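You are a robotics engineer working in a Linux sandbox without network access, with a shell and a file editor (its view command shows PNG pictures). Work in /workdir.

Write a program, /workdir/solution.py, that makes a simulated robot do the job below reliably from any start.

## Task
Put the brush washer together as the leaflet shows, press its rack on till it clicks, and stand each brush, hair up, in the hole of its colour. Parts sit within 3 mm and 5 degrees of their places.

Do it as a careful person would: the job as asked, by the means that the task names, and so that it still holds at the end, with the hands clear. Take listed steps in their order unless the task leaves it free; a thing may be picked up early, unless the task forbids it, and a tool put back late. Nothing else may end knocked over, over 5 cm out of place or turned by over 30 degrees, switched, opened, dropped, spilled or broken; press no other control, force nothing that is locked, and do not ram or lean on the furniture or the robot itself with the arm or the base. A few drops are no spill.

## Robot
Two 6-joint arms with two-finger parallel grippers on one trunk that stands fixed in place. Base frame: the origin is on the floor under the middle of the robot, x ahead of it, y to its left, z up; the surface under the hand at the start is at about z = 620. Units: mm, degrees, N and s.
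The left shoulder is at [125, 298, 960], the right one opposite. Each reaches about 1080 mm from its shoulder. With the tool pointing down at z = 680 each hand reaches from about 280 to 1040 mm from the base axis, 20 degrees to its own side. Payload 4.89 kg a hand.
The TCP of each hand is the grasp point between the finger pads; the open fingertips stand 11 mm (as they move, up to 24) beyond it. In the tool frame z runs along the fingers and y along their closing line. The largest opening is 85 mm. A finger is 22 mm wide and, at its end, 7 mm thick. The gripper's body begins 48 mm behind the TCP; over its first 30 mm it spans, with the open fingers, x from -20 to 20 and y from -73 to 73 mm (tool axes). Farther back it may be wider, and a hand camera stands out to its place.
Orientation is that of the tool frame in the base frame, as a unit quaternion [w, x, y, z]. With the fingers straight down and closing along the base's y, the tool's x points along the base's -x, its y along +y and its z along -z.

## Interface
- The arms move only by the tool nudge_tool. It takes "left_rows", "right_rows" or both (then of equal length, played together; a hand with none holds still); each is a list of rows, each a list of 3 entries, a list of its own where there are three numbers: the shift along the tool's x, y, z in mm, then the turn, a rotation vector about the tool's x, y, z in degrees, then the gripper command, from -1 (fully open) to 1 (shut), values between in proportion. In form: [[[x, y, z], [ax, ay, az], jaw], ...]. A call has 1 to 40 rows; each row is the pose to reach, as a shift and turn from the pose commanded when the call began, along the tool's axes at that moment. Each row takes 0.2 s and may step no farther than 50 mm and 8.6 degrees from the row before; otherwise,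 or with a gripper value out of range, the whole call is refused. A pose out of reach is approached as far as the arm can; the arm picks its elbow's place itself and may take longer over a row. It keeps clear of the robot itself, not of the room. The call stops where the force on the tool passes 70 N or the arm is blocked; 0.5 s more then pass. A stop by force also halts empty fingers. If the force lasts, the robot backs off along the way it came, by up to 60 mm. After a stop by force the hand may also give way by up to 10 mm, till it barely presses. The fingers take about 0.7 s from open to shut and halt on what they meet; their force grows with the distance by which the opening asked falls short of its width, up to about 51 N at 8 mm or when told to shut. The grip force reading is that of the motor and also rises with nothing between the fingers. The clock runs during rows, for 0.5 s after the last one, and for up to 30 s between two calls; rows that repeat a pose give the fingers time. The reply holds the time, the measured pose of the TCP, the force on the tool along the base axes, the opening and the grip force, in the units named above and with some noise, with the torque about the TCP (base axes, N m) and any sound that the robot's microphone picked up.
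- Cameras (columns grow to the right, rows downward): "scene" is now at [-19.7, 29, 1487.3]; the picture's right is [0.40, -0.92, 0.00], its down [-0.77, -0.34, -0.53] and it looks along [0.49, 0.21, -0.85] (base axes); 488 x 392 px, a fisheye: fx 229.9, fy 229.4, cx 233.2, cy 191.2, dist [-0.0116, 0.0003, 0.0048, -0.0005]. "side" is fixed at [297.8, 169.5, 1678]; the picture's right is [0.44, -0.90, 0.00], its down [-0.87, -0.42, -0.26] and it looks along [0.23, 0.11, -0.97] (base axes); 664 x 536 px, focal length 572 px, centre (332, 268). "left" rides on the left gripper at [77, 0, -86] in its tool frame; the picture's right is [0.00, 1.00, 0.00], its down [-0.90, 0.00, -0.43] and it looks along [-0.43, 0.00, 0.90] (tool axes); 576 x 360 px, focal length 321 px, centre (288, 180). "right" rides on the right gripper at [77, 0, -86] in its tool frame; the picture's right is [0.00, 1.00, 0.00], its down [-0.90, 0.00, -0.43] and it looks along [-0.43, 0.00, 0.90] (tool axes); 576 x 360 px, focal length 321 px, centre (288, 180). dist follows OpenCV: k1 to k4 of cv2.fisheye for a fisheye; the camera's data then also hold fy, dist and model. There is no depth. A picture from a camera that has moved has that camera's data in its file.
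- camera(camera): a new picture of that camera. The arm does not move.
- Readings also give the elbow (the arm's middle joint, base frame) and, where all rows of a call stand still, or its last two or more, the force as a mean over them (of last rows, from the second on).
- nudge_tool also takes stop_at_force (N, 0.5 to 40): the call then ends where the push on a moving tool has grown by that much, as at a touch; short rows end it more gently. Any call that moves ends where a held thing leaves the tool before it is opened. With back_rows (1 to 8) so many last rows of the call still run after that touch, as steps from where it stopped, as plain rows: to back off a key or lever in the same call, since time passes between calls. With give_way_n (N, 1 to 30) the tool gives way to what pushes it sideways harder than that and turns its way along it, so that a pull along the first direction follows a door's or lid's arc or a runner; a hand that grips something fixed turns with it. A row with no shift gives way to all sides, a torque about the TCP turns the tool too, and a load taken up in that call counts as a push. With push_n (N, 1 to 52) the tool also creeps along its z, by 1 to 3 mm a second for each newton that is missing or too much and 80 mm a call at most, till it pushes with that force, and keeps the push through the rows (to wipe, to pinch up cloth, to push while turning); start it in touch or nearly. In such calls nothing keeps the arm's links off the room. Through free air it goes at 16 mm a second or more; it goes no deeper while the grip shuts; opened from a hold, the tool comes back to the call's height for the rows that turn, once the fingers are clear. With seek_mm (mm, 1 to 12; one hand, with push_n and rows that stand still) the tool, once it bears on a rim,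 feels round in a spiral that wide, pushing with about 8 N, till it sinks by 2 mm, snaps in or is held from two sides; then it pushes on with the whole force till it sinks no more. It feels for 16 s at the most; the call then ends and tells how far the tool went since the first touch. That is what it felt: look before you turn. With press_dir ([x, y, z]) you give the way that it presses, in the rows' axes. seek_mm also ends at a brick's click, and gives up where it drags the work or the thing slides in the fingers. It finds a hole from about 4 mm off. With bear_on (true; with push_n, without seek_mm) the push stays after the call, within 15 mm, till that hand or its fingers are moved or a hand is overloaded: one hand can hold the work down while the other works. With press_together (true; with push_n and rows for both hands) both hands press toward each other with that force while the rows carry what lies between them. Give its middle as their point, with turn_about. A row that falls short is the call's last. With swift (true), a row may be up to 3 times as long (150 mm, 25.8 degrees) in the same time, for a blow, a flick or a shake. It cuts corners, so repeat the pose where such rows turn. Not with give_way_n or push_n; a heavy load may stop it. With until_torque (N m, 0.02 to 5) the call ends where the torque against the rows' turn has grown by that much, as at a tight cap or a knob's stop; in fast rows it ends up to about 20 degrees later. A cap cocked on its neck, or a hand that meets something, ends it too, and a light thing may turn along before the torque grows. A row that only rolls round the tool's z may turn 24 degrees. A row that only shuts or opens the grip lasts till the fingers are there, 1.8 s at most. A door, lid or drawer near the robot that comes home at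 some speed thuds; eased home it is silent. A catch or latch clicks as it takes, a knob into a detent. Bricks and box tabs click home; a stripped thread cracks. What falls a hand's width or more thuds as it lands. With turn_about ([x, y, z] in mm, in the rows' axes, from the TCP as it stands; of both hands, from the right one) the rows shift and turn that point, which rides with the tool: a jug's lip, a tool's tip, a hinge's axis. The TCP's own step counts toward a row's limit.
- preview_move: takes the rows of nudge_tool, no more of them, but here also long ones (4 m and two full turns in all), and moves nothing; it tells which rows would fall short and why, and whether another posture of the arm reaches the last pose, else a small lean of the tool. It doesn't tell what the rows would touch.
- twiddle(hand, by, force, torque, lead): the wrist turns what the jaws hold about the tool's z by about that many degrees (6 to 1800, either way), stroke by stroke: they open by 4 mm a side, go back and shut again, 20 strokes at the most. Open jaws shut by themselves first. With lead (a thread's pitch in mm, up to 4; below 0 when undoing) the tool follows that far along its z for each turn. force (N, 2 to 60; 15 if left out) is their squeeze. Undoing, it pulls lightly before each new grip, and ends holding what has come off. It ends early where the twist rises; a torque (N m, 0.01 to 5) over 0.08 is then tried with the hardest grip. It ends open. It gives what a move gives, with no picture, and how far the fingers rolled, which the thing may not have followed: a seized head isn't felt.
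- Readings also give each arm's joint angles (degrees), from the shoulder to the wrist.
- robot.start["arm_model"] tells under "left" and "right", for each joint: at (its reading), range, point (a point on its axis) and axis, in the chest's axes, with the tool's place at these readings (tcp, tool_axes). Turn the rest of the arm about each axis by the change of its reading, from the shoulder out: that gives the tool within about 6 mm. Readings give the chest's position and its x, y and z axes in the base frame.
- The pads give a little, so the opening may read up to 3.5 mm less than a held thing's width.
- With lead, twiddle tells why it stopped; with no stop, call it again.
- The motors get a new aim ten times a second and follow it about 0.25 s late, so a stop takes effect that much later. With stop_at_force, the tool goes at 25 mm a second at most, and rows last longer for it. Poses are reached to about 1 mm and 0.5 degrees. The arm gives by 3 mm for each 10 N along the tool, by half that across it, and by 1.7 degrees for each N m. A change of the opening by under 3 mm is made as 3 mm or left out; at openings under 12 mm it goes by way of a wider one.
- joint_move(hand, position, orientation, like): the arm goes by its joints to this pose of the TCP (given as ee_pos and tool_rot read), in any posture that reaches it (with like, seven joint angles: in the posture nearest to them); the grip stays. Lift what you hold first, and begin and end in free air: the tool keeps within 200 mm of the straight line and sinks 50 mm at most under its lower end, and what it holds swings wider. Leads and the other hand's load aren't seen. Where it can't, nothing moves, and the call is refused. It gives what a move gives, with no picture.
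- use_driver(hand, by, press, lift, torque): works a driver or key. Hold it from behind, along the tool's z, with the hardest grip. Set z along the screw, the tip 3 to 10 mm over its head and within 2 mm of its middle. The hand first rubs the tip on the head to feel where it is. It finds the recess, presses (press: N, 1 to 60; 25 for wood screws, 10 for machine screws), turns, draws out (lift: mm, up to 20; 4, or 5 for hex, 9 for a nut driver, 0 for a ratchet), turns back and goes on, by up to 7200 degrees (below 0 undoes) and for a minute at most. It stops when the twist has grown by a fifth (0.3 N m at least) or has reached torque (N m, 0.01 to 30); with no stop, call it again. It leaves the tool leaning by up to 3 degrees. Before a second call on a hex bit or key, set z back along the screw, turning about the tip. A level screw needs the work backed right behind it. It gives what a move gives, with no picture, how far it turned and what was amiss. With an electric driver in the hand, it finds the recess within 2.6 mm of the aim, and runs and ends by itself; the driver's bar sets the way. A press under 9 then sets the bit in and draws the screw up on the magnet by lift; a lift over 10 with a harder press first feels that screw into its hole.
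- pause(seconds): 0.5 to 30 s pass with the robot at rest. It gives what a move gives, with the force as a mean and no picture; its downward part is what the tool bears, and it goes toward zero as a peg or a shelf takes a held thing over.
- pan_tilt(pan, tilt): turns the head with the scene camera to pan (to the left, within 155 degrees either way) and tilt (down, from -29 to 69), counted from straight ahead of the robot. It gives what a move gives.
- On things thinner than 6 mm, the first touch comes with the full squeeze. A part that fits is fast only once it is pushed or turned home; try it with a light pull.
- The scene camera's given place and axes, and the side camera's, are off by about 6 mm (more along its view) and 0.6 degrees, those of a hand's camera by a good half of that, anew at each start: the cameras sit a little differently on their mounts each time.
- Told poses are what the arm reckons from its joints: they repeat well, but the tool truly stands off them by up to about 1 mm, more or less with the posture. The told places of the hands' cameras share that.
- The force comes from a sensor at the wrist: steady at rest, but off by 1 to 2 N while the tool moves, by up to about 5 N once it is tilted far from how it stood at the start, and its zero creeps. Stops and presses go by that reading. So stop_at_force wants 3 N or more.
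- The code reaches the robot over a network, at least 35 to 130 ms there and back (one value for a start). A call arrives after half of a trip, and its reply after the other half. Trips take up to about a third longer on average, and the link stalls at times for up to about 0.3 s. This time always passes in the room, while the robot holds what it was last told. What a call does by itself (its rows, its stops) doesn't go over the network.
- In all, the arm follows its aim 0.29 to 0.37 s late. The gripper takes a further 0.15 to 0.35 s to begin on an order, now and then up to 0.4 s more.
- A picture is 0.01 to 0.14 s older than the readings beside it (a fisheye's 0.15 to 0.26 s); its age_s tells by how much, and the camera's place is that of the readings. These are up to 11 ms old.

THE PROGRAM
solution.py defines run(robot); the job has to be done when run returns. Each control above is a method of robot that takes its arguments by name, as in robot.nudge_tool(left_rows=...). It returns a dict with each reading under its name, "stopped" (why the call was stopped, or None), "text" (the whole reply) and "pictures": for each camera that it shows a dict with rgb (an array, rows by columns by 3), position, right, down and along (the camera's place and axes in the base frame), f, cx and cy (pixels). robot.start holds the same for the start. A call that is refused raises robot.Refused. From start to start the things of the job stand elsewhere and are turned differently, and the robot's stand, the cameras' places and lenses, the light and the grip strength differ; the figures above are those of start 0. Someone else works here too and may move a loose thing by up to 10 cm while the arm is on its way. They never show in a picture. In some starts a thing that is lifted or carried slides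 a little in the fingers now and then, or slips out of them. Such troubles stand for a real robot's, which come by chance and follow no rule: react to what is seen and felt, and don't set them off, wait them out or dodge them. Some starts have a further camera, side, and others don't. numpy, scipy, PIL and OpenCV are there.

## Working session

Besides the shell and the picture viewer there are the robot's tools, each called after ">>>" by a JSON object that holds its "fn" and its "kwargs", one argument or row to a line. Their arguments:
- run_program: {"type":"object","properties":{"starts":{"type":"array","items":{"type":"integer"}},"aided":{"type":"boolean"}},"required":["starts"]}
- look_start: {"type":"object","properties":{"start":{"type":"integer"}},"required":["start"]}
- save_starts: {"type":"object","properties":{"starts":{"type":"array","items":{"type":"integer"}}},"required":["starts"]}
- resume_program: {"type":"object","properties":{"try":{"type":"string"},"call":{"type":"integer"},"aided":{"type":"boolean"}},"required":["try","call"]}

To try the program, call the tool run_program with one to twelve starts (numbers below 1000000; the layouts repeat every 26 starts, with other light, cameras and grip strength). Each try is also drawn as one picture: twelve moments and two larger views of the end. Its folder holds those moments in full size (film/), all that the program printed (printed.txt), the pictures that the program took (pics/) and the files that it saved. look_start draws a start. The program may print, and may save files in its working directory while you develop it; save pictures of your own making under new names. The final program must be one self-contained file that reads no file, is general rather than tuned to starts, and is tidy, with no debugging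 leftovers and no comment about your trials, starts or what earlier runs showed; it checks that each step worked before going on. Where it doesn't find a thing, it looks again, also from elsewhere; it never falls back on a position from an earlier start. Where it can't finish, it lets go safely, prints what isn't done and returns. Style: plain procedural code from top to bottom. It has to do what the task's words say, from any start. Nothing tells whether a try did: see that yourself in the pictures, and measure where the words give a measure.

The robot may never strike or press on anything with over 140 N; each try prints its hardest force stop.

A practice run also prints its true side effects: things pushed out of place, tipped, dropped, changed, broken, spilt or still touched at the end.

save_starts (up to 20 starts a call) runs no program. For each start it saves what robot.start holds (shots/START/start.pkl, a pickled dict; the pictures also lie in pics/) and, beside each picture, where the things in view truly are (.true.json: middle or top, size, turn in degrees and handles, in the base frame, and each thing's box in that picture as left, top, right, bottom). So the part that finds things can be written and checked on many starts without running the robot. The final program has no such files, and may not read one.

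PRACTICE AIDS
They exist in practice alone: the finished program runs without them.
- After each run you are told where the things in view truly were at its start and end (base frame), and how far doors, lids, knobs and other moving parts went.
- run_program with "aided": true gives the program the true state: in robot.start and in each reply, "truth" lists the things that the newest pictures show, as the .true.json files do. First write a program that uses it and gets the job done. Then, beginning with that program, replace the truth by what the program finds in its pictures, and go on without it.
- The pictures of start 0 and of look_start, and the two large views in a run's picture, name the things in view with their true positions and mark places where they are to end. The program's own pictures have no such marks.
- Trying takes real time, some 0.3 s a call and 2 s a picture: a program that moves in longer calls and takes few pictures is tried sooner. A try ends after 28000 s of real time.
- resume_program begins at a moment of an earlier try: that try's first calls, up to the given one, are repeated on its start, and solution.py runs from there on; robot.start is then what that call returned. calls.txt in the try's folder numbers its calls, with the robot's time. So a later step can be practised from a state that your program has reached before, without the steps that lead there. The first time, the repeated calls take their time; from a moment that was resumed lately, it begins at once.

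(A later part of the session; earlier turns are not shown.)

```bash
cd /workdir && sed -n 284,470p dev/p5_job.py
```

```text
def fetch(name, options):
    """Picks a part up in the first of these ways that the hand can get to. Gives that hand, or None."""
    for _, (hand, grip) in options:
        log('pick', name, hand, float(_), twist(grip.pose), grip.opening) #DEV
        if take(hand, name, grip):
            return hand
    return None


def post_watcher(hand, poses):
    """Has the other hand look at a held part from the side, clear of these tool poses. Gives the cameras to use."""
    name, flat = state.held[hand][0], np.cross(tool(hand)[:3, 1], [0, 0, 1])
    angles = [q for q in (solve(hand, T) for T in poses) if q is not None]
    keep_out = [np.concatenate(arm_balls(hand, q, width(hand) + ROOM_TO_LET_GO)) for q in angles]
    points = np.r_[points_on(name), points_on(name) - [0, 0, 30]]
    seen = look([other(hand)], points, 270, 38, [flat, -flat], name, keep_out)
    return [hand, other(hand)] if seen else [hand]


def check_hold(hand, views):
    """Sees how a part lies between the fingers, where it can slide and turn. The hand's own view comes first.

    It may have slid in any direction that has been down since it was taken. False if it could not be made out.
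    """
    name, H, frame = state.held[hand][0], inv(grip_of(hand).pose), views[0].holder
    result = best_fit(name, [frame @ H], views, (1.5, 0.4, 1.5, 0.3, 1, 0.3), frame)
    if result.share < 0.88 or name == 'rack' and ring_match(result.pose, views) < 0.5:
        now, then, farthest = -frame[2, :3], state.down_when_taken[hand], 96 if result.share < 0.6 else 48
        downs = np.linspace(now, then, 1 + int(2.5 * np.linalg.norm(now - then))) * [1, 0, 1]
        sags = [np.zeros(3)] + [sag * down for down in downs for sag in range(12, farthest + 1, 12)]
        slid = [frame @ shift(*sag) @ turn(y=angle) @ H for sag in sags for angle in range(-30, 31, 15)]
        slid = [T for T in slid if gap_between(carry(T, part_balls(name)), carry(frame, PADS)) < 0]
        wide = best_fit(name, slid or [frame @ H], views, (6, 0.5, 6, 0.3, 6, 0.3), frame)
        result = wide if wide.merit > 1.1 * max(result.merit, 0) + 2.5 else result
    log('hold?', name, float(result.share), float(result.weight)) #DEV
    if result.share < 0.6:
        return False
    T = right_way_round(name, result.pose, result.views)
    state.taken[hand] = inv(T) @ result.pose @ state.taken[hand]
    state.held[hand] = name, inv(result.views[0].holder) @ T
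    log('hold', name, twist(state.held[hand][1] @ inv(H))) #DEV
    return True


def set_down(hand, T):
    """Lowers a held part to a resting pose until it touches, and lets go."""
    name = state.held[hand][0]

    def over(height):
        return shift(z=height) @ T @ inv(state.held[hand][1])

    make_room(hand)
    if not travel(hand, over(HOVER)):
        raise Trouble(f'the {name} could not be brought to a free place')
    rest()
    check_hold(hand, [snap(hand)])
    if not move(hand, over(HOVER)) and not move(hand, over(5), 5, stop_at_force=5):
        move(hand, over(-12), 0.7, stop_at_force=4)
    log('stood', twist(inv(T) @ tool(hand) @ state.held[hand][1])) #DEV
    let_go(hand)


def put_aside(hand):
    """Sets a held part down at a free place: as it can rest, or else as it is held, if need be from a little above.

    If no free place can be reached, it is lowered where it is until it touches.
    """
    name = state.held[hand][0]
    as_held, here = things(None)[name].copy(), centre(name, things(None)[name])
    as_held[:3, 3] = 0
    for attitudes, drop in itertools.product((STANDS[name] + LIES.get(name, []), [as_held]), (0, 10, 25)):
        T = stand_planner(name, attitudes, lambda T: 0, drop)(hand, grip_of(hand))[1]
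        if T is not None:
            return set_down(hand, T)
    if inset(here, TABLE) < 20:
        raise Trouble(f'there was no free place for the {name}')
    scene = (width(hand), None, surroundings(), arm_now(other(hand)))
    poses = line(state.aim[hand], shift(z=TABLE_TOP - here[2]) @ state.aim[hand], 2)
    poses = list(itertools.takewhile(lambda T: clearance(hand, solve(hand, T), *scene) > 0, poses))
    follow(hand, poses, stop_at_force=4)
    let_go(hand)


# ---------------------------------------------------------------- pushing a part to where it can be gripped

SHUT_FINGERS = SimpleNamespace(pose=DOWN @ shift(z=-fingertip(0)), width=0)   # as if they held a rod up to their tips
RUN_UP, LONGEST_PUSH = 6, 85


def pick_cost(name, T, stages):
    return next((cost for stage in stages for cost, _ in pick_options(name, T, *stage, 2)), np.inf)


def better_places(name):
    """Free, straight shifts that let a part be gripped, or else bring a far one nearer. The cheapest come first."""
    T, bare, stages, found = state.places[name], surroundings(without=[name]), list(planners(name))[:2], []
    here = centre(name, T)

    def room(step):
        return gap_to_things(carry(shift(z=5) @ shift(*step) @ T, part_balls(name)), bare)

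    least = min(room([0]) - 0.5, 2)
    for heading in range(0, 360, 15):
        steps = np.outer(range(5, 261, 5), (state.board @ turn(z=heading))[:3, 0])
        steps = list(itertools.takewhile(lambda step: room(step) > least and inset(here + step, TABLE) > 40, steps))
        for step in [steps[k] for k in {3, 6, 11, 19, 27, 35, 43, len(steps) - 1} if 2 < k < len(steps)]:
            cost, gain = pick_cost(name, shift(*step) @ T, stages), np.hypot(*here[:2]) - np.hypot(*(here + step)[:2])
            if cost == np.inf and gain > 50 and np.hypot(*here[:2]) > 750:
                cost = 2 * WORST - gain / 20
            over_edge = inset(here, BOARD[0]) > 0 and inset(here + step, BOARD[0]) < 12
            found.append((cost + np.linalg.norm(step) / 100 + 8 * over_edge, step))
    return sorted((entry for entry in found if entry[0] < np.inf), key=lambda entry: entry[0])


def way_back(balls, others, way):
    """How far balls that meet others have to go back along a way to be clear of them by the run-up."""
    between = others[:, :3] - balls[:, None, :3]
    along = between @ way
    inside = (balls[:, 3:] + others[:, 3] + RUN_UP) ** 2 - (between ** 2).sum(-1) + along ** 2
    return (np.sqrt(inside[inside > 0]) - along[inside > 0]).max(initial=0)


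def push_planner(name, goals):
    """Gives a function that tells the cost of a push with the end of a rod, the rod's first pose and the part's shift.

    The rod is a brush in some grip, or else the shut fingers. The scrub plate is pushed by its handle.
    """
    T, full, bare = state.places[name], surroundings(), surroundings(without=[name])
    goals = [(cost, step * min(LONGEST_PUSH / np.linalg.norm(step), 1)) for cost, step in goals[:12]]
    part, by_handle = carry(T, part_balls(name)), name == 'scrub plate' and T[2, 2] > 0.9
    aim = apply(T, [0, 26.4, 15]) if by_handle else np.r_[centre(name, T)[:2], part[:, 2].min() + 2]

    def best_push(hand, grip, rake=None):
        rod = part_balls(rake) if rake else carry(grip.pose, hand_balls(0)[hand_balls(0)[:, 2] > 0])
        options = []
        for heading, lean, roll in itertools.product(range(0, 360, 10), (0, 15, 30, 45, 60, 72, 80), range(0, 360, 45)):
            R = turn(z=heading) @ turn(y=lean) @ turn(z=roll)
            R = shift(*aim - [0, 0, (apply(R, rod[:, :3])[:, 2] - rod[:, 3]).min()]) @ R
            for beyond in (50, 40, 30, 20) if by_handle else [0]:
                U = shift(*-beyond * R[:2, 2]) @ R
                if leaning(U @ grip.pose) < np.inf and solve(hand, U @ grip.pose) is not None:
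                    options += [(cost + leaning(U @ grip.pose) - beyond / 10, (U, step)) for cost, step in goals
                                if abs(unit(step) @ R[:3, 2]) < (0.2 if by_handle else 0.55)]

        def first_pose(U, step):
            return shift(*-unit(step) * way_back(carry(U, rod), part, unit(step))) @ U

        def extra(option):
            start, way = first_pose(*option), option[1] + RUN_UP * unit(option[1])
            stations = [(shift(z=up) @ start, full) for up in (0, HOVER)]
            stations += [(shift(*way * k / 5) @ start, bare) for k in range(5, 0, -1)]
            if any(gap_to_things(carry(U, rod), world) < 0.5 for U, world in stations):
                return np.inf
            return tightness(hand, [(U @ grip.pose, grip.width, None, world) for U, world in stations])

        cost, option = next(cheapest(sorted(options, key=lambda entry: entry[0])[:4000], extra, 10), (np.inf, None))
        return (cost, first_pose(*option), option[1]) if option else [cost]

    return best_push


def push(hand, name, start, step):
    """Lowers the shut fingers, or the brush that they hold, beside a part and pushes it along."""
    P, run_up = start @ (grip_of(hand) if state.held[hand] else SHUT_FINGERS).pose, RUN_UP * unit(step)
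    log('push', hand, name, twist(inv(state.board) @ start), step) #DEV
    make_room(hand)
    set_fingers(hand, 0)
    if not travel(hand, shift(z=HOVER) @ P) or move(hand, P, 3, stop_at_force=5):
        raise Trouble(f'the {hand} hand could not get down beside the {name}')
    move(hand, shift(*run_up + step) @ P, 4, stop_at_force=5)
    state.places[name] = shift(*(tool(hand) - P)[:2, 3] - run_up[:2]) @ state.places[name]
    move(hand, shift(*-run_up) @ state.aim[hand], 4)
    move(hand, shift(z=HOVER + SAG) @ state.aim[hand], 5, stop_at_force=10)


def rake_in(name, best_push):
    """Pushes a part with the butt of a brush until it can be gripped, and puts the brush back. False if it cannot."""
    def onward(hand, grip):
        return best_push(hand, grip, RAKE) if grip.pose[2, 3] > HANDLE[-1, 0] else [np.inf]

    inspect(RAKE)
    if name not in state.places:
        raise Trouble(f'the {name} was no longer where it had been')
    T = state.places[RAKE]
    hand = fetch(RAKE, itertools.islice(pick_options(RAKE, T, ON_END[:1], onward, 6), 4))
    if not hand:
```

```bash
cd /workdir && cat dev/t_push.py; cat dev/off.py; cat dev/replay.py; cat dev/mk_resume.py; cat dev/build.sh; ls; ls tries 2>/dev/null | tail -30
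```

```text
from why import *
def rep(hand,plan,grip):
    B=inv(state.board); R=plan[1]; P=R@grip.pose
    return (hand,'cost %.1f'%plan[0],'rod',(B@R)[:3,3].round(),'z',(B@R)[:3,2].round(2),'step',(B[:3,:3]@plan[2]).round(),'slant',round(slant(P)),solve(hand,P).round())
for s in map(int,sys.argv[1:]):
    setup(s); name='comb' if s in (17,19) else 'scrub plate'
    for n in STEPS[:STEPS.index(name)]: state.places[n]=seats(n)[0][0]; state.done.append(n)
    t0=time.time(); g=better_places(name); B=inv(state.board)
    print(s,'goals',[(round(c,1),*(B[:3,:3]@st)[:2].round().tolist()) for c,st in g[:14]],len(g),'%.0fs'%(time.time()-t0),flush=True)
    sol.better_places,keep=(lambda n:g),sol.better_places
    bp=push_planner(name); sol.better_places=keep
    for h in HANDS:
        t0=time.time(); p=bp(h,SHUT_FINGERS); print('  bare',*(rep(h,p,SHUT_FINGERS) if p[0]<np.inf else (h,'none')),'%.0fs'%(time.time()-t0),flush=True)
    rake='green brush'; t0=time.time()
    r=next(pick_options(rake,state.places[rake],ON_END[:1],lambda hand,grip: bp(hand,grip,rake) if grip.pose[2,3]>141 else [np.inf],6),None)
    if r: h,gr=r[1]; print('  rake %.1f'%r[0],twist(gr.pose),gr.cost,*rep(h,bp(h,gr,rake),gr),'%.0fs'%(time.time()-t0),flush=True)
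    else: print('  rake none %.0fs'%(time.time()-t0))
"""offline harness: from off import *"""
import sys,os,pickle,json,glob,time,subprocess
sys.path.insert(0,'/workdir/dev'); sys.path.insert(0,'/tmp')
subprocess.run(['/workdir/dev/build.sh','dev','p5_job.py','/tmp/sol.py'],stdout=subprocess.DEVNULL)
from sol import *
import sol
from mont import mont
np.set_printoptions(precision=2,suppress=True,linewidth=200)
os.makedirs('/tmp/off',exist_ok=True); DEV['dir']='/tmp/off'
for f in glob.glob('/tmp/off/*'): os.remove(f)
def boot(s):
    d=pickle.load(open(f'/workdir/shots/{s}/start.pkl','rb'))
    begin(SimpleNamespace(start=d))
    return d
def truth(s):
    o={}
    for k in (s%26,s):
        for f in glob.glob(f'/workdir/shots/{k}/pics/*.true.json'):
            for t in json.load(open(f))['things']: o[t['name']]=t
    return o
def load(f):
    d=pickle.load(open(f,'rb')); state.reading=d['r']
    h=min(HANDS,key=lambda h:np.linalg.norm(np.array(d['r'][h+'_ee_pos'])-d['pic']['position']))
    return view_of(h,d['pic'])
ALL=list(range(26))+list(range(1001,1021))
def true_board(s):
    t=truth(s)
    if 'brush basin' in t: b=t['brush basin']; return shift(*b['centre'][:2],629)@turn(z=b['yaw']+90)
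    b=t['stippling brush']; return shift(*b['centre'][:2],629)@turn(z=b['yaw']+90)@shift(33,209,0)
TRUE={'basin':'brush basin','comb':'wiper comb','rack':'brush rack','red brush':'flat wash brush','yellow brush':'stippling brush','green brush':'pointed brush'}
def recall(run,c):
    cam,pic,keep=pickle.load(open(f'/workdir/runs/{run}/c{c:03d}.pkl','rb'))
    vars(state).update(keep); return view_of(cam,pic)
PAL={'grey':(200,200,200),'wood':(120,160,200),'red':(0,0,255),'yellow':(0,255,255),'blue':(255,0,0),'teal':(128,128,0),'green':(0,255,0)}
def masks(v):
    im=sum(v.colour[k][...,None]*np.uint8(c) for k,c in PAL.items()); im[v.robot>0]//=2
    return np.concatenate([cv2.rotate(np.uint8(255*(np.clip(v.rgb[:,:,::-1],0,255)/255)**.7),1),cv2.rotate(im,1)],1)
"""replay pictures of a final-build run: from replay import *; setup(run,start,basin_xy,yaw)"""
from off import *
S=SimpleNamespace()
def put(h,T,w):
    q=Rotation.from_matrix(T[:3,:3]).as_quat(); state.reading[h+'_tool_rot']=[q[3],*q[:3]]; state.reading[h+'_ee_pos']=T[:3,3].tolist()
    a=solve(h,T)
    if a is not None: state.reading[h+'_joint angles']=np.insert(a,2,0).tolist()
    state.reading[h+'_width']=w
def V(f,w=85):
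    h=f.split('_')[1]; j=json.load(open(S.R+f+'.json')); j['rgb']=cv2.imread(S.R+f+'.png')[:,:,::-1]
    put(h,told_eye(j)@inv(S.told[h]),w); return view_of(h,j)
def setup(run,start,B):
    S.R='/workdir/runs/%s_start%d/pics/'%(run,start); d=boot(start); S.told=dict(state.mounts); state.reading=dict(d)
    S.fs=sorted((os.path.basename(f)[:-4] for f in glob.glob(S.R+'*.png') if '000_' not in f),key=lambda f:int(f.split('_')[0]))
    state.board=state.places['basin']=B; state.searching=False
    vs=[V(f) for f in [f for f in S.fs if 'right' in f][1:4]]
    r=fit('basin',B,vs,(5,5,2,.2,.2,1.5),calibrate=True); r=fit('basin',r.pose,vs,(2.5,2.5,1,.1,.1,.7),calibrate=True)
    state.places['basin']=r.pose; state.board=level(r.pose); print('calib',r.share,twist(r.pose))
    put('left',chain('left',PARKING[2])[1],85)
"""usage: mk_resume.py pickle [extra python line]: builds solution.py that goes on from a saved state"""
import sys,subprocess
s=open('/workdir/dev/p5_job.py').read()
s=s.replace("    begin(robot)\n    try:\n        get_bearings()\n        for name in STEPS:\n",
 f"    import pickle\n    vars(state).update(pickle.load(open({sys.argv[1]!r}, 'rb'))[2]); state.robot = robot\n    try:\n        {sys.argv[2] if sys.argv[2:] else 'pass'}\n        for name in [n for n in STEPS if n not in state.done]:\n")
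assert 'import pickle' in s
open('/workdir/dev/x_resume.py','w').write(s)
subprocess.run(['/workdir/dev/build.sh','dev','x_resume.py'])
#!/bin/bash
# usage: build.sh dev|final [job file] [out]
cd /workdir/dev
job=${2:-p5_job.py}; out=${3:-/workdir/solution.py}
if [ "$1" = final ]; then
  cat p1_base.py p2_arm.py p3_see.py p4_look.py $job | sed -E 's/^from p[0-9]_[a-z]+ import \*$/\n/' | grep -v '#DEV' > $out
else
  cat p1_base.py p0_dev.py p2_arm.py p3_see.py p4_look.py $job | sed -E 's/^from p[0-9]_[a-z]+ import \*$/\n/' > $out
fi
python3 -m py_compile $out && wc -l $out
__pycache__
dev
old
pics
runs
shots
solution.py
start0
```

```bash
cd /workdir && cat dev/why.py; ls runs | grep -E "start(461|435|409|383|357|123|19|45|71|97|149|175|201|227|253|279|305|331)$"; cat runs/050_start461/printed.txt; ls runs/050_start461; for r in $(ls runs | grep -E "_start[0-9]+$"); do n=${r##*start}; if [ $((n%26)) = 19 ] || [ $((n%26)) = 17 ]; then echo $r $((n%26)); fi; done
```

```text
import sys; sys.path.insert(0,'/workdir/dev')
from t_plan import *
from collections import Counter
def solids_named(without=(),more=None):
    places={n:T for n,T in {**state.places,**(more or {})}.items() if n not in without}
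    S={'board':[(state.board,BOARD)],'room':[(state.board,ROOM)],'lamp':[(state.board@LAMP_PLACE,LAMP)],'trunk':[(state.chest,TRUNK)],'leaflet':leaflet_solids(),**{n:[(T,SHAPES[n])] for n,T in places.items()}}
    o={}
    for k,sl in S.items():
        fr=np.array([inv(T@shift(*b.mean(0))) for T,bs in sl for b in bs]); o[k]=(fr[:,:3].reshape(-1,4).T,np.concatenate([(bs[:,1]-bs[:,0])/2 for _,bs in sl]))
    return o
def why(hand,T,opening,W):
    q=solve(hand,T)
    if q is None: return -999,'ik'
    g=arm_balls(hand,q,opening); base,upper,fore,*outer=g; names=['upper','fore','w1','w2','hand']; parts=[upper[2:],fore,*outer]
    c=[(gap_to_things(b,w),n+'-'+k) for n,b in zip(names,parts) for k,w in W.items()]
    c+=[(gap_between(np.concatenate(parts),state.parked[other(hand)]),'neighbour'),(gap_between(np.concatenate(outer),np.r_[base,upper[:-2]])-16,'self-base'),(gap_between(fore,carry(state.shoulders[hand],FOOT)),'foot'),(gap_between(outer[2],fore)+20,'hand-fore')]
    return min(c)
023_start149
024_start149
025_start175
027_start227
035_start357
042_start357
042_start383
043_start357
044_start357
045_start409
046_start435
050_start461
Trying again, since there was no way to pick up the comb.
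Trying again, since there was no way to pick up the comb.
Trying again, since there was no way to pick up the comb.
Trying again, since there was no way to pick up the comb.
Trying again, since there was no way to pick up the comb.
Trying again, since there was no way to pick up the comb.
Trying again, since there was no way to pick up the comb.
Trying again, since there was no way to pick up the comb.
Trying again, since there was no way to pick up the comb.
Trying again, since there was no way to pick up the comb.
Stopping, since the comb could not be put in its place.
Not in place: comb, rack, red brush, yellow brush, green brush.
calls.txt
film
film.png
pics
printed.txt
solution.py
019_start17 17
020_start17 17
023_start147 17
023_start149 19
024_start149 19
025_start175 19
026_start199 17
027_start225 17
027_start227 19
034_start329 17
035_start357 19
042_start357 19
042_start383 19
043_start357 19
044_start357 19
045_start407 17
045_start409 19
046_start433 17
046_start435 19
050_start461 19
```

```bash
cd /workdir && cat dev/p1_base.py dev/p2_arm.py
```

```text
"""Assembles the brush washer and stands the brushes in its rack.

Poses are 4 x 4 matrices in mm. The frames of the board and of the basin have their origin on the board under the
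basin's middle, x toward the rack's socket, y to the left and z up. A part's frame has its origin in the middle of its
underside, x along its length, y through its thickness and z up as it is to stand.
"""
import heapq
import itertools
import re
from functools import lru_cache
from types import SimpleNamespace

import cv2
import numpy as np
from numpy.linalg import inv
from scipy.spatial.transform import Rotation

HANDS = ('left', 'right')
state = SimpleNamespace()


class Trouble(Exception):
    """A step did not work."""


# ---------------------------------------------------------------- poses

def pose(d):
    """A pose from six numbers: a shift and a rotation vector in degrees."""
    T = np.eye(4)
    T[:3, :3] = cv2.Rodrigues(np.radians(np.asarray(d[3:], float)))[0]
    T[:3, 3] = d[:3]
    return T


def twist(T):
    """The six numbers of a pose."""
    return np.r_[T[:3, 3], np.degrees(Rotation.from_matrix(T[:3, :3]).as_rotvec())]


def shift(x=0, y=0, z=0):
    T = np.eye(4)
    T[:3, 3] = x, y, z
    return T


def turn(x=0, y=0, z=0):
    return pose((0, 0, 0, x, y, z))


def apply(T, points):
    return np.asarray(points, float) @ T[:3, :3].T + T[:3, 3]


def apart(A, B):
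    """The distance and the angle between two poses."""
    d = twist(inv(A) @ B)
    return np.linalg.norm(d[:3]), np.linalg.norm(d[3:])


def unit(v):
    return v / np.maximum(np.linalg.norm(v, axis=-1, keepdims=True), 1e-9)


def level(T):
    """The upright pose with the same place and heading."""
    return shift(*T[:3, 3]) @ turn(z=np.degrees(np.arctan2(T[1, 0], T[0, 0])))


def unrolled(T):
    """The pose rolled about its z so that its y is level."""
    return T @ turn(z=np.degrees(np.arctan2(-T[2, 1], -T[2, 0])))


def other(hand):
    return HANDS[1 - HANDS.index(hand)]


# ---------------------------------------------------------------- shapes

def box(x0, x1, y0, y1, z0, z1):
    return np.sort(np.array([[x0, y0, z0], [x1, y1, z1]], float), axis=0)


def lattice(boxes, count=2):
    """Points spread evenly through each box: its corners, unless more are asked for."""
    shares = np.array(list(itertools.product(np.linspace(0, 1, count), repeat=3)))
    return boxes[:, :1] + shares * (boxes[:, 1:] - boxes[:, :1])


def basin_boxes():
    back, front, rim, floor, wall = 45.3, -104.5, 70, 5.2, 3.55
    middle = (back + front) / 2
    boxes = [box(front, back, -105, 105, 0, floor), box(back, 105.6, -80, 80, 0, 6.8),
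             box(back, 65.9, -80, 80, 6.8, 13.8), box(101.5, 105.6, -80, 80, 6.8, 13.8)]
    for s in (-1, 1):
        boxes += [box(front + wall, back - wall, s * 105, s * (105 - wall), floor, rim),
                  box(65.9, 101.5, s * 76, s * 80, 6.8, 13.8),
                  box(middle + s * 2.6, middle + s * 6.4, wall - 105, wall - 100, floor, rim)]
    for x, s in ((front, 1), (back, -1)):
        inner = x + s * wall
        boxes += [box(x, inner, -105, 40.2, floor, rim), box(x, inner, 49.8, 105, floor, rim),
                  box(x, inner, 40.2, 49.8, floor, 59)]
        boxes += [box(inner, inner + s * 5, t * 2.6, t * 6.4, floor, rim) for t in (-1, 1)]
    return boxes


def long_divider_boxes():
    boxes = [box(-70.3, 70.3, -1.9, 1.9, 0, 64.8)]
    for s in (-1, 1):
        boxes += [box(s * 20.2, s * 49.8, -1.9, 1.9, 64.8, 81), box(s * 2.6, s * 6.3, -1.9, -6.9, 0, 64.8)]
    return boxes


def comb_boxes():
    boxes = [box(-82.9, 82.9, -3.85, 3.85, 0, 16), box(-30, 30, -3.85, 3.85, 16, 30)]
    for s in (-1, 1):
        boxes += [box(s * 37.7, s * 49.9, -3.85, 3.85, 16, 30), box(s * 54.1, s * 82.9, -3.85, 3.85, 16, 30)]
        boxes += [box(s * 76.2, s * 82.9, t * 3.85, t * 7.8, 0, 7.4) for t in (-1, 1)]
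    return boxes


def board_boxes():
    """The board, the table under it, the rails of the brushes and the blocks that hold parts upright."""
    boxes = [box(-165, 165, -440, 440, -9, 0), box(-210, 510, -500, 500, -629, -9)]
    boxes += [box(x - 3, x + 3, -342, -196, 0, 21) for x in (-79, 3)]
    for x, span in ((80, 50), (-5, 30), (-108, 55)):
        boxes += [box(x - 12, x + 12, y - 8, y + 8, 0, 15) for y in (240 - span, 240 + span)]
    return boxes


RINGS = {'red': -52.0, 'yellow': 0.0, 'green': 52.0}
BRUSHES = {colour + ' brush': x for colour, x in RINGS.items()}
RACK_TOP, HOLE_FLOOR = 62, 5.5
HANDLE = np.array([[0, 2.9], [49, 4.2], [99, 5.3], [141, 5.3]])   # place along it, radius
SHAPES = {name: np.array(boxes) for name, boxes in {
    'basin': basin_boxes(),
    'long divider': long_divider_boxes(),
    'short divider': [box(-48.6, 48.6, -1.9, 1.9, 0, 64.8), box(-14.8, 14.8, -1.9, 1.9, 64.8, 81)],
    'scrub plate': [box(-69.7, 69.7, -45.8, 45.8, 0, 3.9), box(-13.9, 13.9, 23.6, 29.2, 3.9, 82)],
    'comb': comb_boxes(),
    'rack': [box(-75, 75, -16.85, 16.85, 0, RACK_TOP)],
    **{name: [box(-4, 4, -4, 4, 0, 40), box(-5.4, 5.4, -5.4, 5.4, 40, 143), box(-4, 4, -4, 4, 143, 195)]
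       for name in BRUSHES},
}.items()}
COLOURS = {'basin': 'grey', 'long divider': 'blue', 'short divider': 'blue', 'scrub plate': 'teal', 'comb': 'grey',
           'rack': 'grey', **{name: name.split()[0] for name in BRUSHES}}
SEATS = {'long divider': shift(-29.6, 0, 5), 'short divider': shift(-29.6, -51.6, 5) @ turn(z=90),
         'scrub plate': shift(-29.6, 53.9, 5), 'comb': shift(-29.6, 45, 59), 'rack': shift(83.7, 0, 6.8) @ turn(z=-90)}
UPRIGHT, ON_END, FLAT = [np.eye(4)], [turn(y=90), turn(y=-90)], [turn(x=90), turn(x=-90)]
RESTS = {'basin': UPRIGHT, 'long divider': UPRIGHT + FLAT, 'short divider': UPRIGHT + FLAT[:1],
         'scrub plate': UPRIGHT + [turn(x=-102), turn(x=132)], 'comb': UPRIGHT + [turn(x=100)] + ON_END[:1],
         'rack': UPRIGHT + FLAT[:1] + ON_END[:1], **dict.fromkeys(BRUSHES, ON_END[:1])}   # how a part can rest
STEPS = list(SEATS) + list(BRUSHES)
REVERSIBLE = ('short divider', 'comb')

BOARD = np.array(board_boxes())
TABLE = BOARD[1]
TABLE_TOP, BOARD_THICKNESS, RAIL_HEIGHT = 620, 9, 15
ROOM = np.array([box(520, 700, -1500, 1100, -629, 2000), box(-1500, 700, 890, 1100, -629, 2000),
                 box(-1500, -400, -1500, -780, -629, 230)])   # two walls and a workbench
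LAMP, LAMP_PLACE = np.array([box(-175, 175, -7, 97, -122, 122)]), shift(-476, 376, 870) @ turn(z=-8) @ turn(x=4)
TRUNK = np.array([box(-120, 170, -555, 555, -230, -160), box(-125, -35, -45, 45, -160, 450),
                  box(-140, 40, -90, 90, 450, 640)])
LEAFLET_WIDTH, LEAFLET_DEPTH, LEAFLET_HEIGHT = 420, 193, 265


def middle(name):
    return (SHAPES[name].min((0, 1)) + SHAPES[name].max((0, 1))) / 2


def centre(name, T):
    return apply(T, middle(name))


def circle(place, radius, count=10):
    """A level circle as short straight pieces."""
    a = np.linspace(0, 2 * np.pi, count + 1)
    rim = place + radius / np.cos(np.pi / count) ** 0.8 * np.c_[np.cos(a), np.sin(a), 0 * a]
    return np.stack([rim[:-1], rim[1:]], 1)


@lru_cache(None)
def creases(name):
    """The edges of a part, as short pieces given by their two ends."""
    boxes, found, axes = SHAPES[name], {}, np.eye(3)
    quadrants = 0.02 * np.array(list(itertools.product((-1, 1), repeat=2)))
    longest = 16 if name == 'basin' else 10
    for b, a in itertools.product(boxes, range(3)):
        u, v = (a + 1) % 3, (a + 2) % 3
        cuts = np.unique(np.clip(boxes[:, :, a], b[0, a], b[1, a]))
        for cu, cv in itertools.product(b[:, u], b[:, v]):
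            foot = cu * axes[u] + cv * axes[v]
            stretches = foot + np.outer((cuts[1:] + cuts[:-1]) / 2, axes[a])
            probes = (stretches[:, None] + quadrants @ axes[[u, v]])[:, :, None]
            filled = ((probes > boxes[:, 0]) & (probes < boxes[:, 1])).all(-1).any(-1).sum(-1)
            for is_edge, run in itertools.groupby(range(len(stretches)), lambda i: filled[i] % 2):
                run = list(run)
                low, high = cuts[run[0]], cuts[run[-1] + 1]
                ends = foot + np.outer(np.linspace(low, high, int(np.ceil((high - low) / longest)) + 1), axes[a])
                if is_edge:
                    found.update({tuple(np.round(p + q, 2)): (p, q) for p, q in zip(ends, ends[1:])})
    pieces = np.array(list(found.values()))
    if name == 'rack':
        pieces = np.concatenate([pieces] + [circle([x, 0, RACK_TOP + 0.05], 12.25) for x in RINGS.values()])
    return pieces


def edges(name, eye):
    """The edges that a part shows to a point in its frame. A brush shows its handle, whose butt counts three times."""
    if name not in BRUSHES:
        return creases(name)
    z = np.linspace(0, HANDLE[-1, 0], 15)
    axis, radius, near = np.outer(z, [0, 0, 1]), np.interp(z, *HANDLE.T)[:, None], unit(eye * [1, 1, 0])
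    sides = np.stack([axis + s * radius * np.cross(near, [0, 0, 1]) for s in (-1, 1)], 1)
    butt, neck = sides[0] + 0.6 * radius[0] * near * np.sign(eye[2]), sides[-1] + 0.9 * radius[-1] * near
    return np.concatenate([np.stack([sides[:-1], sides[1:]], 2).reshape(-1, 2, 3), [butt, butt, butt, neck]])


@lru_cache(None)
def lumps(name):
    """The convex pieces of a part that have its colour, as points."""
    if name not in BRUSHES:
        return lattice(SHAPES[name])
    rims = [circle([0, 0, z], radius)[:, 0] for z, radius in HANDLE]
    return np.array([np.r_[a, b] for a, b in zip(rims, rims[1:])])


def resting(name, attitude):
    """The pose of a part that is turned like this and rests with its middle over the origin."""
    T = attitude @ shift(*-middle(name))
    return shift(z=-apply(T, lattice(SHAPES[name]))[..., 2].min()) @ T
from p1_base import *
# ---------------------------------------------------------------- the arms as a model

UPPER_ARM, FOREARM, SIDEWAYS, WRIST, HAND_LENGTH = 425, 392, 134, 100, 242
JOINT_RANGE = np.array([[-165, -90, 12, -60, 25, -170], [165, 107, 158, 266, 155, 170]])
PARKING = np.array([[-25, -15, 120, 105, 90, -25], [-25, 48, 60, 108, 90, -25], [-88, 10, 110, 120, 90, -88],
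                    [0, -32, 140, 108, 90, 0], [-160, -58, 18, -40, 90, -160]], float)
MIRRORS = {'right': np.eye(4), 'left': np.diag([1.0, -1, 1, 1])}
DOWN = turn(y=180)
OPEN = 85
SWAY = np.array([0.5, 0.5, 0.6, 1, 0.6, 1.5])   # how freely each joint is turned in the search for a way
SAG = 20   # room that is left under a load, in case it slides in the fingers


def rod(a, b, radius):
    """A row of overlapping balls, each as x, y, z, radius."""
    count = int(np.ceil(np.linalg.norm(np.subtract(a, b)) / radius)) + 1
    return np.c_[np.linspace(a, b, count), np.full(count, radius)]


def carry(T, balls):
    return np.c_[apply(T, balls[:, :3]), balls[:, 3]]


LINKS = [np.r_[rod((0, 0, -130), (0, 0, 20), 72), rod((0, 40, 0), (0, 158, 0), 66)],
         np.r_[rod((0, 138, 70), (0, 138, 400), 58), rod((0, 30, 425), (0, 150, 425), 66)],
         np.r_[rod((0, 7, 40), (0, 7, 330), 46), rod((0, -10, 392), (0, 30, 392), 68),
               [(x, -22, z, 32) for x in (-21, 21) for z in (-21, 21)]],
         rod((-15, 134, 0), (60, 134, 0), 50),
         rod((0, 0, 20), (0, 0, -70), 48)]
CAMERA = np.array([82, 0, -97, 36])   # in the tool's frame
FOOT = np.array([[0, 0, -160, 110]])   # the robot keeps a forearm this far from the foot of its arm


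def fingertip(opening):
    """How far the fingertips stand beyond the TCP."""
    return np.sqrt(57.5 ** 2 - (opening / 2 - 5.5) ** 2) - 33


@lru_cache(None)
def hand_balls(opening):
    """The gripper and its camera, in the tool's frame."""
    h, tip = opening / 2, fingertip(opening)
    knuckle = (h + 25.7, tip - 51)
    finger = [rod((x, h + 3.75, tip - 3.75), (x, h + 3.75, tip - 34), 3.75)[::2] for x in (-7.3, 0, 7.3)]
    finger += [[[x, h + y, tip - 0.5, 0.5] for x in (-10, 10) for y in (0.5, 6.5)],
               rod((0, h + 7, tip - 15), (0, h + 12, tip - 40), 7)]
    finger += [rod((x, h + 7.7, tip - 44), (x, 13, -77), 8) for x in (-12, 12)]
    finger += [rod((0, h + 12, tip - 46), (0, *knuckle), 11),
               rod((0, *knuckle), (0, 55 + opening / 12, -63 - opening / 3.5), 13)]
    finger = np.concatenate(finger)
    body = [rod((0, -25, -69), (0, 25, -69), 22), rod((0, 0, -112), (0, 0, -140), 44),
            [CAMERA, [50, 0, -125, 22]]]
    return np.concatenate([finger, finger * [1, -1, 1, 1], *body])


@lru_cache(None)
def part_balls(name):
    """Balls over the surface of a part."""
    points = [np.array(list(itertools.product(*[np.linspace(lo, hi, int((hi - lo) / 12) + 2) for lo, hi in b.T])))
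              for b in SHAPES[name]]
    points = np.concatenate(points)
    points = points[np.unique(np.round(points / 10), axis=0, return_index=True)[1]]
    return np.c_[points, np.full(len(points), 2.0)]


def chain(hand, q):
    """The frames of the arm's links, and the tool's pose. The left arm is the mirror image of the right one."""
    frames = [state.shoulders[hand] @ MIRRORS[hand] @ turn(z=q[0])]
    for step in (turn(y=q[1]), shift(z=UPPER_ARM) @ turn(y=q[2]), shift(z=FOREARM) @ turn(y=-q[3]),
                 shift(WRIST, SIDEWAYS, 0) @ turn(x=90 - q[4])):
        frames.append(frames[-1] @ step)
    return frames, frames[-1] @ shift(z=-HAND_LENGTH) @ turn(z=-q[5]) @ DOWN @ MIRRORS[hand]


def reaches_backward(q):
    """Whether an arm has its wrist behind its shoulder."""
    return UPPER_ARM * np.sin(np.radians(q[1])) + FOREARM * np.sin(np.radians(q[1] + q[2])) < 0


def solve(hand, T):
    """The joint angles for a tool pose in the arm's present posture, or None."""
    T = MIRRORS[hand] @ inv(state.shoulders[hand]) @ T @ MIRRORS[hand]
    along = T[:3, 2]
    wrist = T[:3, 3] - HAND_LENGTH * along
    radius = np.hypot(wrist[0], wrist[1])
    if radius < SIDEWAYS + 25:
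        return None
    aside = np.arcsin(SIDEWAYS / radius)
    swing = np.arctan2(wrist[1], wrist[0]) - (np.pi - aside if state.backward[hand] else aside)
    out, side = np.array([np.cos(swing), np.sin(swing), 0]), np.array([-np.sin(swing), np.cos(swing), 0])
    pitch = np.arctan2(-along @ out, -along[2])
    link = np.cos(pitch) * out - [0, 0, np.sin(pitch)]
    reach = wrist - WRIST * link
    r, z = reach @ out, reach[2]
    bend = (r * r + z * z - UPPER_ARM ** 2 - FOREARM ** 2) / (2 * UPPER_ARM * FOREARM)
    if abs(bend) >= 1:
        return None
    elbow = np.arccos(bend)
    lift = np.arctan2(r, z) - np.arctan2(FOREARM * np.sin(elbow), UPPER_ARM + FOREARM * bend)
    q = np.degrees([swing, lift, elbow, lift + elbow - pitch, np.arccos(np.clip(along @ side, -1, 1)),
                    np.arctan2(link @ T[:3, 1], -link @ T[:3, 0])])
    low, high = state.ranges[hand]
    q = (q - low) % 360 + low
    return q if (q <= high).all() else None


def arm_balls(hand, q, opening, load=None):
    """Balls over each link, over the hand, and over its load (a part's name and its pose in the tool's frame)."""
    frames, T = chain(hand, q)
    groups = [carry(F, link) for F, link in zip(frames, LINKS)] + [carry(T, hand_balls(round(opening)))]
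    return groups + [carry(shift(z=-sag) @ T @ load[1], part_balls(load[0])) for sag in (0, SAG) if load]


def arm_now(hand, loaded=True):
    return np.concatenate(arm_balls(hand, joints(hand), width(hand), state.held[hand] if loaded else None))


# ---------------------------------------------------------------- keeping clear

def leaflet_solids():
    """The leaflet stands like a tent. Until it has been seen, a wider one stands in for it."""
    known = state.leaflet is not None
    T = state.leaflet if known else state.board @ shift(275, 0, -BOARD_THICKNESS)
    half = LEAFLET_WIDTH / 2 + (8 if known else 130)
    lean = np.degrees(np.arctan2(LEAFLET_DEPTH / 2, LEAFLET_HEIGHT))
    slope = np.hypot(LEAFLET_DEPTH / 2, LEAFLET_HEIGHT)
    return [(T @ shift(x=-LEAFLET_DEPTH / 2) @ turn(y=lean), np.array([box(-5, 40, -half, half, 0, slope + 5)])),
            (T, np.array([box(-20, LEAFLET_DEPTH / 2, -half, half, 0, LEAFLET_HEIGHT - 40)]))]


def surroundings(without=(), more=None):
    """All that the arm has to keep clear of, as boxes. Parts that are being looked for may stand anywhere."""
    places = {name: T for name, T in {**state.places, **(more or {})}.items() if name not in without}
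    solids = [(state.board, BOARD), (state.board, ROOM), (state.board @ LAMP_PLACE, LAMP), (state.chest, TRUNK)]
    solids += leaflet_solids() + [(T, SHAPES[name]) for name, T in places.items()]
    if state.searching:
        solids.append((state.board, np.array([box(-210, 250, -500, 500, 0, 90)])))
    frames = np.array([inv(T @ shift(*b.mean(0))) for T, boxes in solids for b in boxes])
    halves = np.concatenate([(boxes[:, 1] - boxes[:, 0]) / 2 for _, boxes in solids])
    return frames[:, :3].reshape(-1, 4).T, halves


def inset(points, top):
    """How far one or more points lie inside the edges of the board or of the table, seen from above."""
    places = apply(inv(state.board), points)[..., :2]
    return np.minimum(places - top[0, :2], top[1, :2] - places).min()


def gap_to_things(balls, world):
    frames, halves = world
    outside = np.abs((balls[:, :3] @ frames[:3] + frames[3]).reshape(len(balls), -1, 3)) - halves
    beyond = np.maximum(outside, 0)
    distance = np.sqrt(np.einsum('ijk,ijk->ij', beyond, beyond).min(1))
    inside = distance == 0
    distance[inside] = outside[inside].max(2).min(1)
    return (distance - balls[:, 3]).min()


def gap_between(a, b):
    squares = (a[:, :3] ** 2).sum(1)[:, None] + (b[:, :3] ** 2).sum(1) - 2 * a[:, :3] @ b[:, :3].T
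    return (np.sqrt(np.maximum(squares, 0)) - a[:, 3:] - b[:, 3]).min()


def clearance(hand, q, opening, load, world, neighbour):
    """The least gap from the arm to the things, to itself and to the balls of the other arm."""
    if q is None:
        return -np.inf
    base, upper, fore, *outer = arm_balls(hand, q, opening, load)
    tip = np.concatenate(outer)
    moving = np.concatenate([upper[2:], fore, tip])
    return min(gap_to_things(moving, world), gap_between(moving, neighbour),
               gap_between(fore, carry(state.shoulders[hand], FOOT)), gap_between(tip, np.r_[base, upper[:-2]]) - 16,
               gap_between(np.concatenate(outer[2:]), fore) + 20)


def joint_line(hand, a, b, step):
    """Joint angles along the straight line from a to b, close enough for the tool to move by about a step."""
    probes = [chain(hand, q)[1] for q in np.linspace(a, b, 7)]
    longest = max(max(d / step, angle / (step / 6)) for d, angle in map(apart, probes, probes[1:]))
    return np.linspace(a, b, int(np.ceil(max(6 * longest, np.abs(b - a).max() / 8))) + 2)[1:]


def ways(hand, a, b):
    """Lists of corners that a way from a to b may take: straight, over the top, swung inward."""
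    yield [a, b]
    A, B = chain(hand, a)[1], chain(hand, b)[1]
    for rise, back in ((50, 0), (110, 0), (0, 70), (180, 0), (100, 70), (260, 0)):
        above = [solve(hand, shift(z=max(min(A[2, 3], B[2, 3]) + rise - T[2, 3], rise / 3)) @ T @ shift(z=-back))
                 for T in (A, B)]
        if any(q is not None for q in above):
            yield [a, *(q for q in above if q is not None), b]
    for swing in (15, 25, 40):
        yield [a, np.r_[swing, a[1:]], np.r_[swing, b[1:]], b]


def grown_way(hand, a, b, is_open):
    """Grows a tree of open steps from either end until the two meet. Gives the corners of that way, or None."""
    def nearest(tree, q):
        return tree[np.argmin(np.linalg.norm((np.array([branch[-1] for branch in tree]) - q) / SWAY, axis=1))]

    def straightened(way):
        k = next((k for k in range(len(way) - 1, 1, -1) if is_open([way[0], way[k]])), 1)
        return way[:1] + straightened(way[k:]) if way[1:] else way

    trees = [[a]], [[b]]
    for n, spread in enumerate(np.linspace(5, 60, 1200)):
        aim = a + state.random.uniform(0, 1) * (b - a) + state.random.normal(0, spread, 6) * SWAY
        branch = nearest(trees[n % 2], aim)
        stride = unit((aim - branch[-1]) / SWAY) * SWAY * state.random.uniform(4, 30)
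        q = np.clip(branch[-1] + stride, *state.ranges[hand])
        if is_open([branch[-1], q]):
            trees[n % 2].append(branch + [q])
            first, second = (nearest(tree, q) for tree in trees)
            if is_open([first[-1], second[-1]]):
                return straightened(first + second[::-1])
    return None


def find_way(hand, goal):
    """A clear way to these joint angles, as its corners, or None. It may be tight only near its ends.

    If it can, it keeps a load low and well over the table.
    """
    start, load = joints(hand), state.held[hand]
    scene = (width(hand), load, surroundings(), arm_now(other(hand)))
    ends = [(chain(hand, q)[1], clearance(hand, q, *scene) - 2) for q in (start, goal)]

    def risk(T):
        place = centre(load[0], T @ load[1])
        return np.array([max(-inset(place, TABLE), -150), max(place[2] - TABLE_TOP, 150) / 3])

    def is_clear(q):
        T = chain(hand, q)[1]
        if load and (risk(T) > np.maximum(*(risk(end) for end, _ in ends)) + leeway).any():
            return False
        need = min([22] + [gap + 0.1 * np.linalg.norm(T[:3, 3] - end[:3, 3]) for end, gap in ends])
        same = q if np.abs(q - start).max() < 10 else solve(hand, T)
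        return same is not None and np.abs(same - q).max() < 1 and clearance(hand, q, *scene) >= need

    def is_open(way):
        return all(map(is_clear, way[1:])) and all(map(is_clear, state.random.permutation(
            np.concatenate([joint_line(hand, a, b, 20) for a, b in zip(way, way[1:])]))))

    for leeway in (25, 70, np.inf) if load else [np.inf]:
        way = next(filter(is_open, ways(hand, start, goal)), None) or grown_way(hand, start, goal, is_open)
        if way:
            log('way', hand, len(way), leeway) if load else None #DEV
            return way
    return None


def choose_home(hand):
    """Finds where an arm can wait. One that cannot get its elbow forward past the lamp keeps it back."""
    if joints(hand)[1] < -10 and not find_way(hand, PARKING[1]):
        state.ranges[hand][1, 1] = 0
    world, far = surroundings(), np.array([[0, 0, -1e4, 0]])
    for q in PARKING:
        away = apart(chain(hand, q)[1], state.board)[0]
        if away > 450 and clearance(hand, q, OPEN, None, world, far) > 30 and find_way(hand, q):
            state.homes[hand], state.parked[hand] = q, np.concatenate(arm_balls(hand, q, OPEN))
            return


# ---------------------------------------------------------------- moving

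def tool(hand):
    w, x, y, z = state.reading[hand + '_tool_rot']
    T = shift(*state.reading[hand + '_ee_pos'])
    T[:3, :3] = Rotation.from_quat([x, y, z, w]).as_matrix()
    return T


def joints(hand):
    return np.delete(np.array(state.reading[hand + '_joint angles'], float), 2)


def width(hand):
    return float(np.clip(state.reading[hand + '_width'], 0, OPEN))


def force(hand):
    return np.array(state.reading[hand + '_wrist_force'], float)


def note(reading):
    """Takes in a new reading, and notices a click or the loss of a part."""
    state.reading = reading
    state.clicked |= bool(re.search('heard:.*(click|snap)', reading['text']))
    for hand, load in state.held.items():
        if load and (width(hand) < 0.4 * state.spans[hand] or 'left the tool' in (reading['stopped'] or '')):
            state.held[hand], state.aim[hand] = None, tool(hand)
            state.last_seen[load[0]] = centre(load[0], tool(hand) @ load[1])
            raise Trouble(f'the {load[0]} slipped out of the fingers')


def rest(seconds=0.5):
    note(state.robot.pause(seconds=seconds))


def nudge(hand, poses, **options):
    """One call that takes the tool through these poses. Gives why it stopped early, or None."""
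    jaw = 1 - 2 * state.opening[hand] / OPEN
    steps = [twist(inv(state.aim[hand]) @ T).tolist() for T in poses]
    reading = state.robot.nudge_tool(**{hand + '_rows': [[d[:3], d[3:], jaw] for d in steps]}, **options)
    state.reading = reading; log('nudge', hand, len(poses), options, 'off', *np.round(apart(poses[-1], tool(hand)), 1), force(hand), width(hand), joints(hand).round(), remarks()) #DEV
    note(reading)
    distance, angle = apart(poses[-1], tool(hand))
    unloaded = np.linalg.norm(force(hand)) < 5
    lost = reading['stopped'] or 'push_n' in options or unloaded and (distance > 1.8 or angle > 0.8)
    state.aim[hand] = tool(hand) if lost else poses[-1] @ pose(0.3 * twist(inv(poses[-1]) @ tool(hand)))
    return reading['stopped']


def follow(hand, poses, **options):
    """Takes the tool through any number of poses. Gives why it stopped early, or None."""
    while poses:
        count = len(list(itertools.takewhile(lambda T: apart(state.aim[hand], T)[1] < 110, poses[:40])))
        stopped = nudge(hand, poses[:count], **options)
        poses = poses[count:]
        if stopped or poses and apart(state.aim[hand], poses[0])[1] > 8:
            return stopped or 'it fell short'
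    return None


def line(A, B, step):
    d = twist(inv(A) @ B)
    count = int(np.ceil(max(np.linalg.norm(d[:3]) / step, np.linalg.norm(d[3:]) / 5, 1)))
    return [A @ pose(d * k / count) for k in range(1, count + 1)]


def move(hand, T, step=12, **options):
    """Moves the tool in a straight line. Gives why it stopped early, or None."""
    return follow(hand, line(state.aim[hand], T, step), **options)


def set_fingers(hand, opening):
    if opening != state.opening[hand]:
        state.opening[hand] = opening
        nudge(hand, [state.aim[hand]] * 3)


def travel(hand, T):
    """Takes the tool to a pose by a clear way. False if there is none, or if the arm fell short.

    A load may come to hang lower than is known, so it is carried slowly and the arm stops at a touch.
    """
    goal = solve(hand, T)
    way = None if goal is None else find_way(hand, goal)
    if way is None:
        log('no way', hand, goal) #DEV
        return False
    poses = line(state.aim[hand], chain(hand, way[0])[1], 30)
    for a, b in zip(way, way[1:]):
        for q in joint_line(hand, a, b, 26 if state.held[hand] else 36):
            U = chain(hand, q)[1]
            poses += line(poses[-1], U, 14 if U[2, 3] < state.board[2, 3] + 130 else 45)
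        poses.append(poses[-1])
    stopped = follow(hand, poses, stop_at_force=16) if state.held[hand] else follow(hand, poses)
    if stopped:
        raise Trouble(f'the {hand} arm was stopped on its way: {stopped}')
    distance, angle = apart(tool(hand), T)
    return distance < 6 and angle < 3


def rise(hand):
    """Draws a hand that is low up and away: a loaded one straight up, an empty one back along its fingers first."""
    load = state.held[hand]
    lowest = arm_balls(hand, joints(hand), width(hand), load)[-1][:, 2].min()
    height = state.board[2, 3] + (70 if load else 130) - lowest
    if height > 0:
        back = state.aim[hand] @ shift(z=0 if load else -25)
        poses = line(state.aim[hand], back, 5) + line(back, shift(z=height) @ back, 5)
        scene = (width(hand), None, surroundings(), arm_now(other(hand)))
        least = min(clearance(hand, joints(hand), *scene), 5) - 2
        poses = list(itertools.takewhile(lambda T: clearance(hand, solve(hand, T), *scene) > least, poses))
        follow(hand, poses, stop_at_force=25)


def is_home(hand):
    return np.abs(joints(hand) - state.homes[hand]).max() < 5


def go_home(hand):
    if not is_home(hand) and not travel(hand, chain(hand, state.homes[hand])[1]):
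        raise Trouble(f'the {hand} arm found no way back')
```

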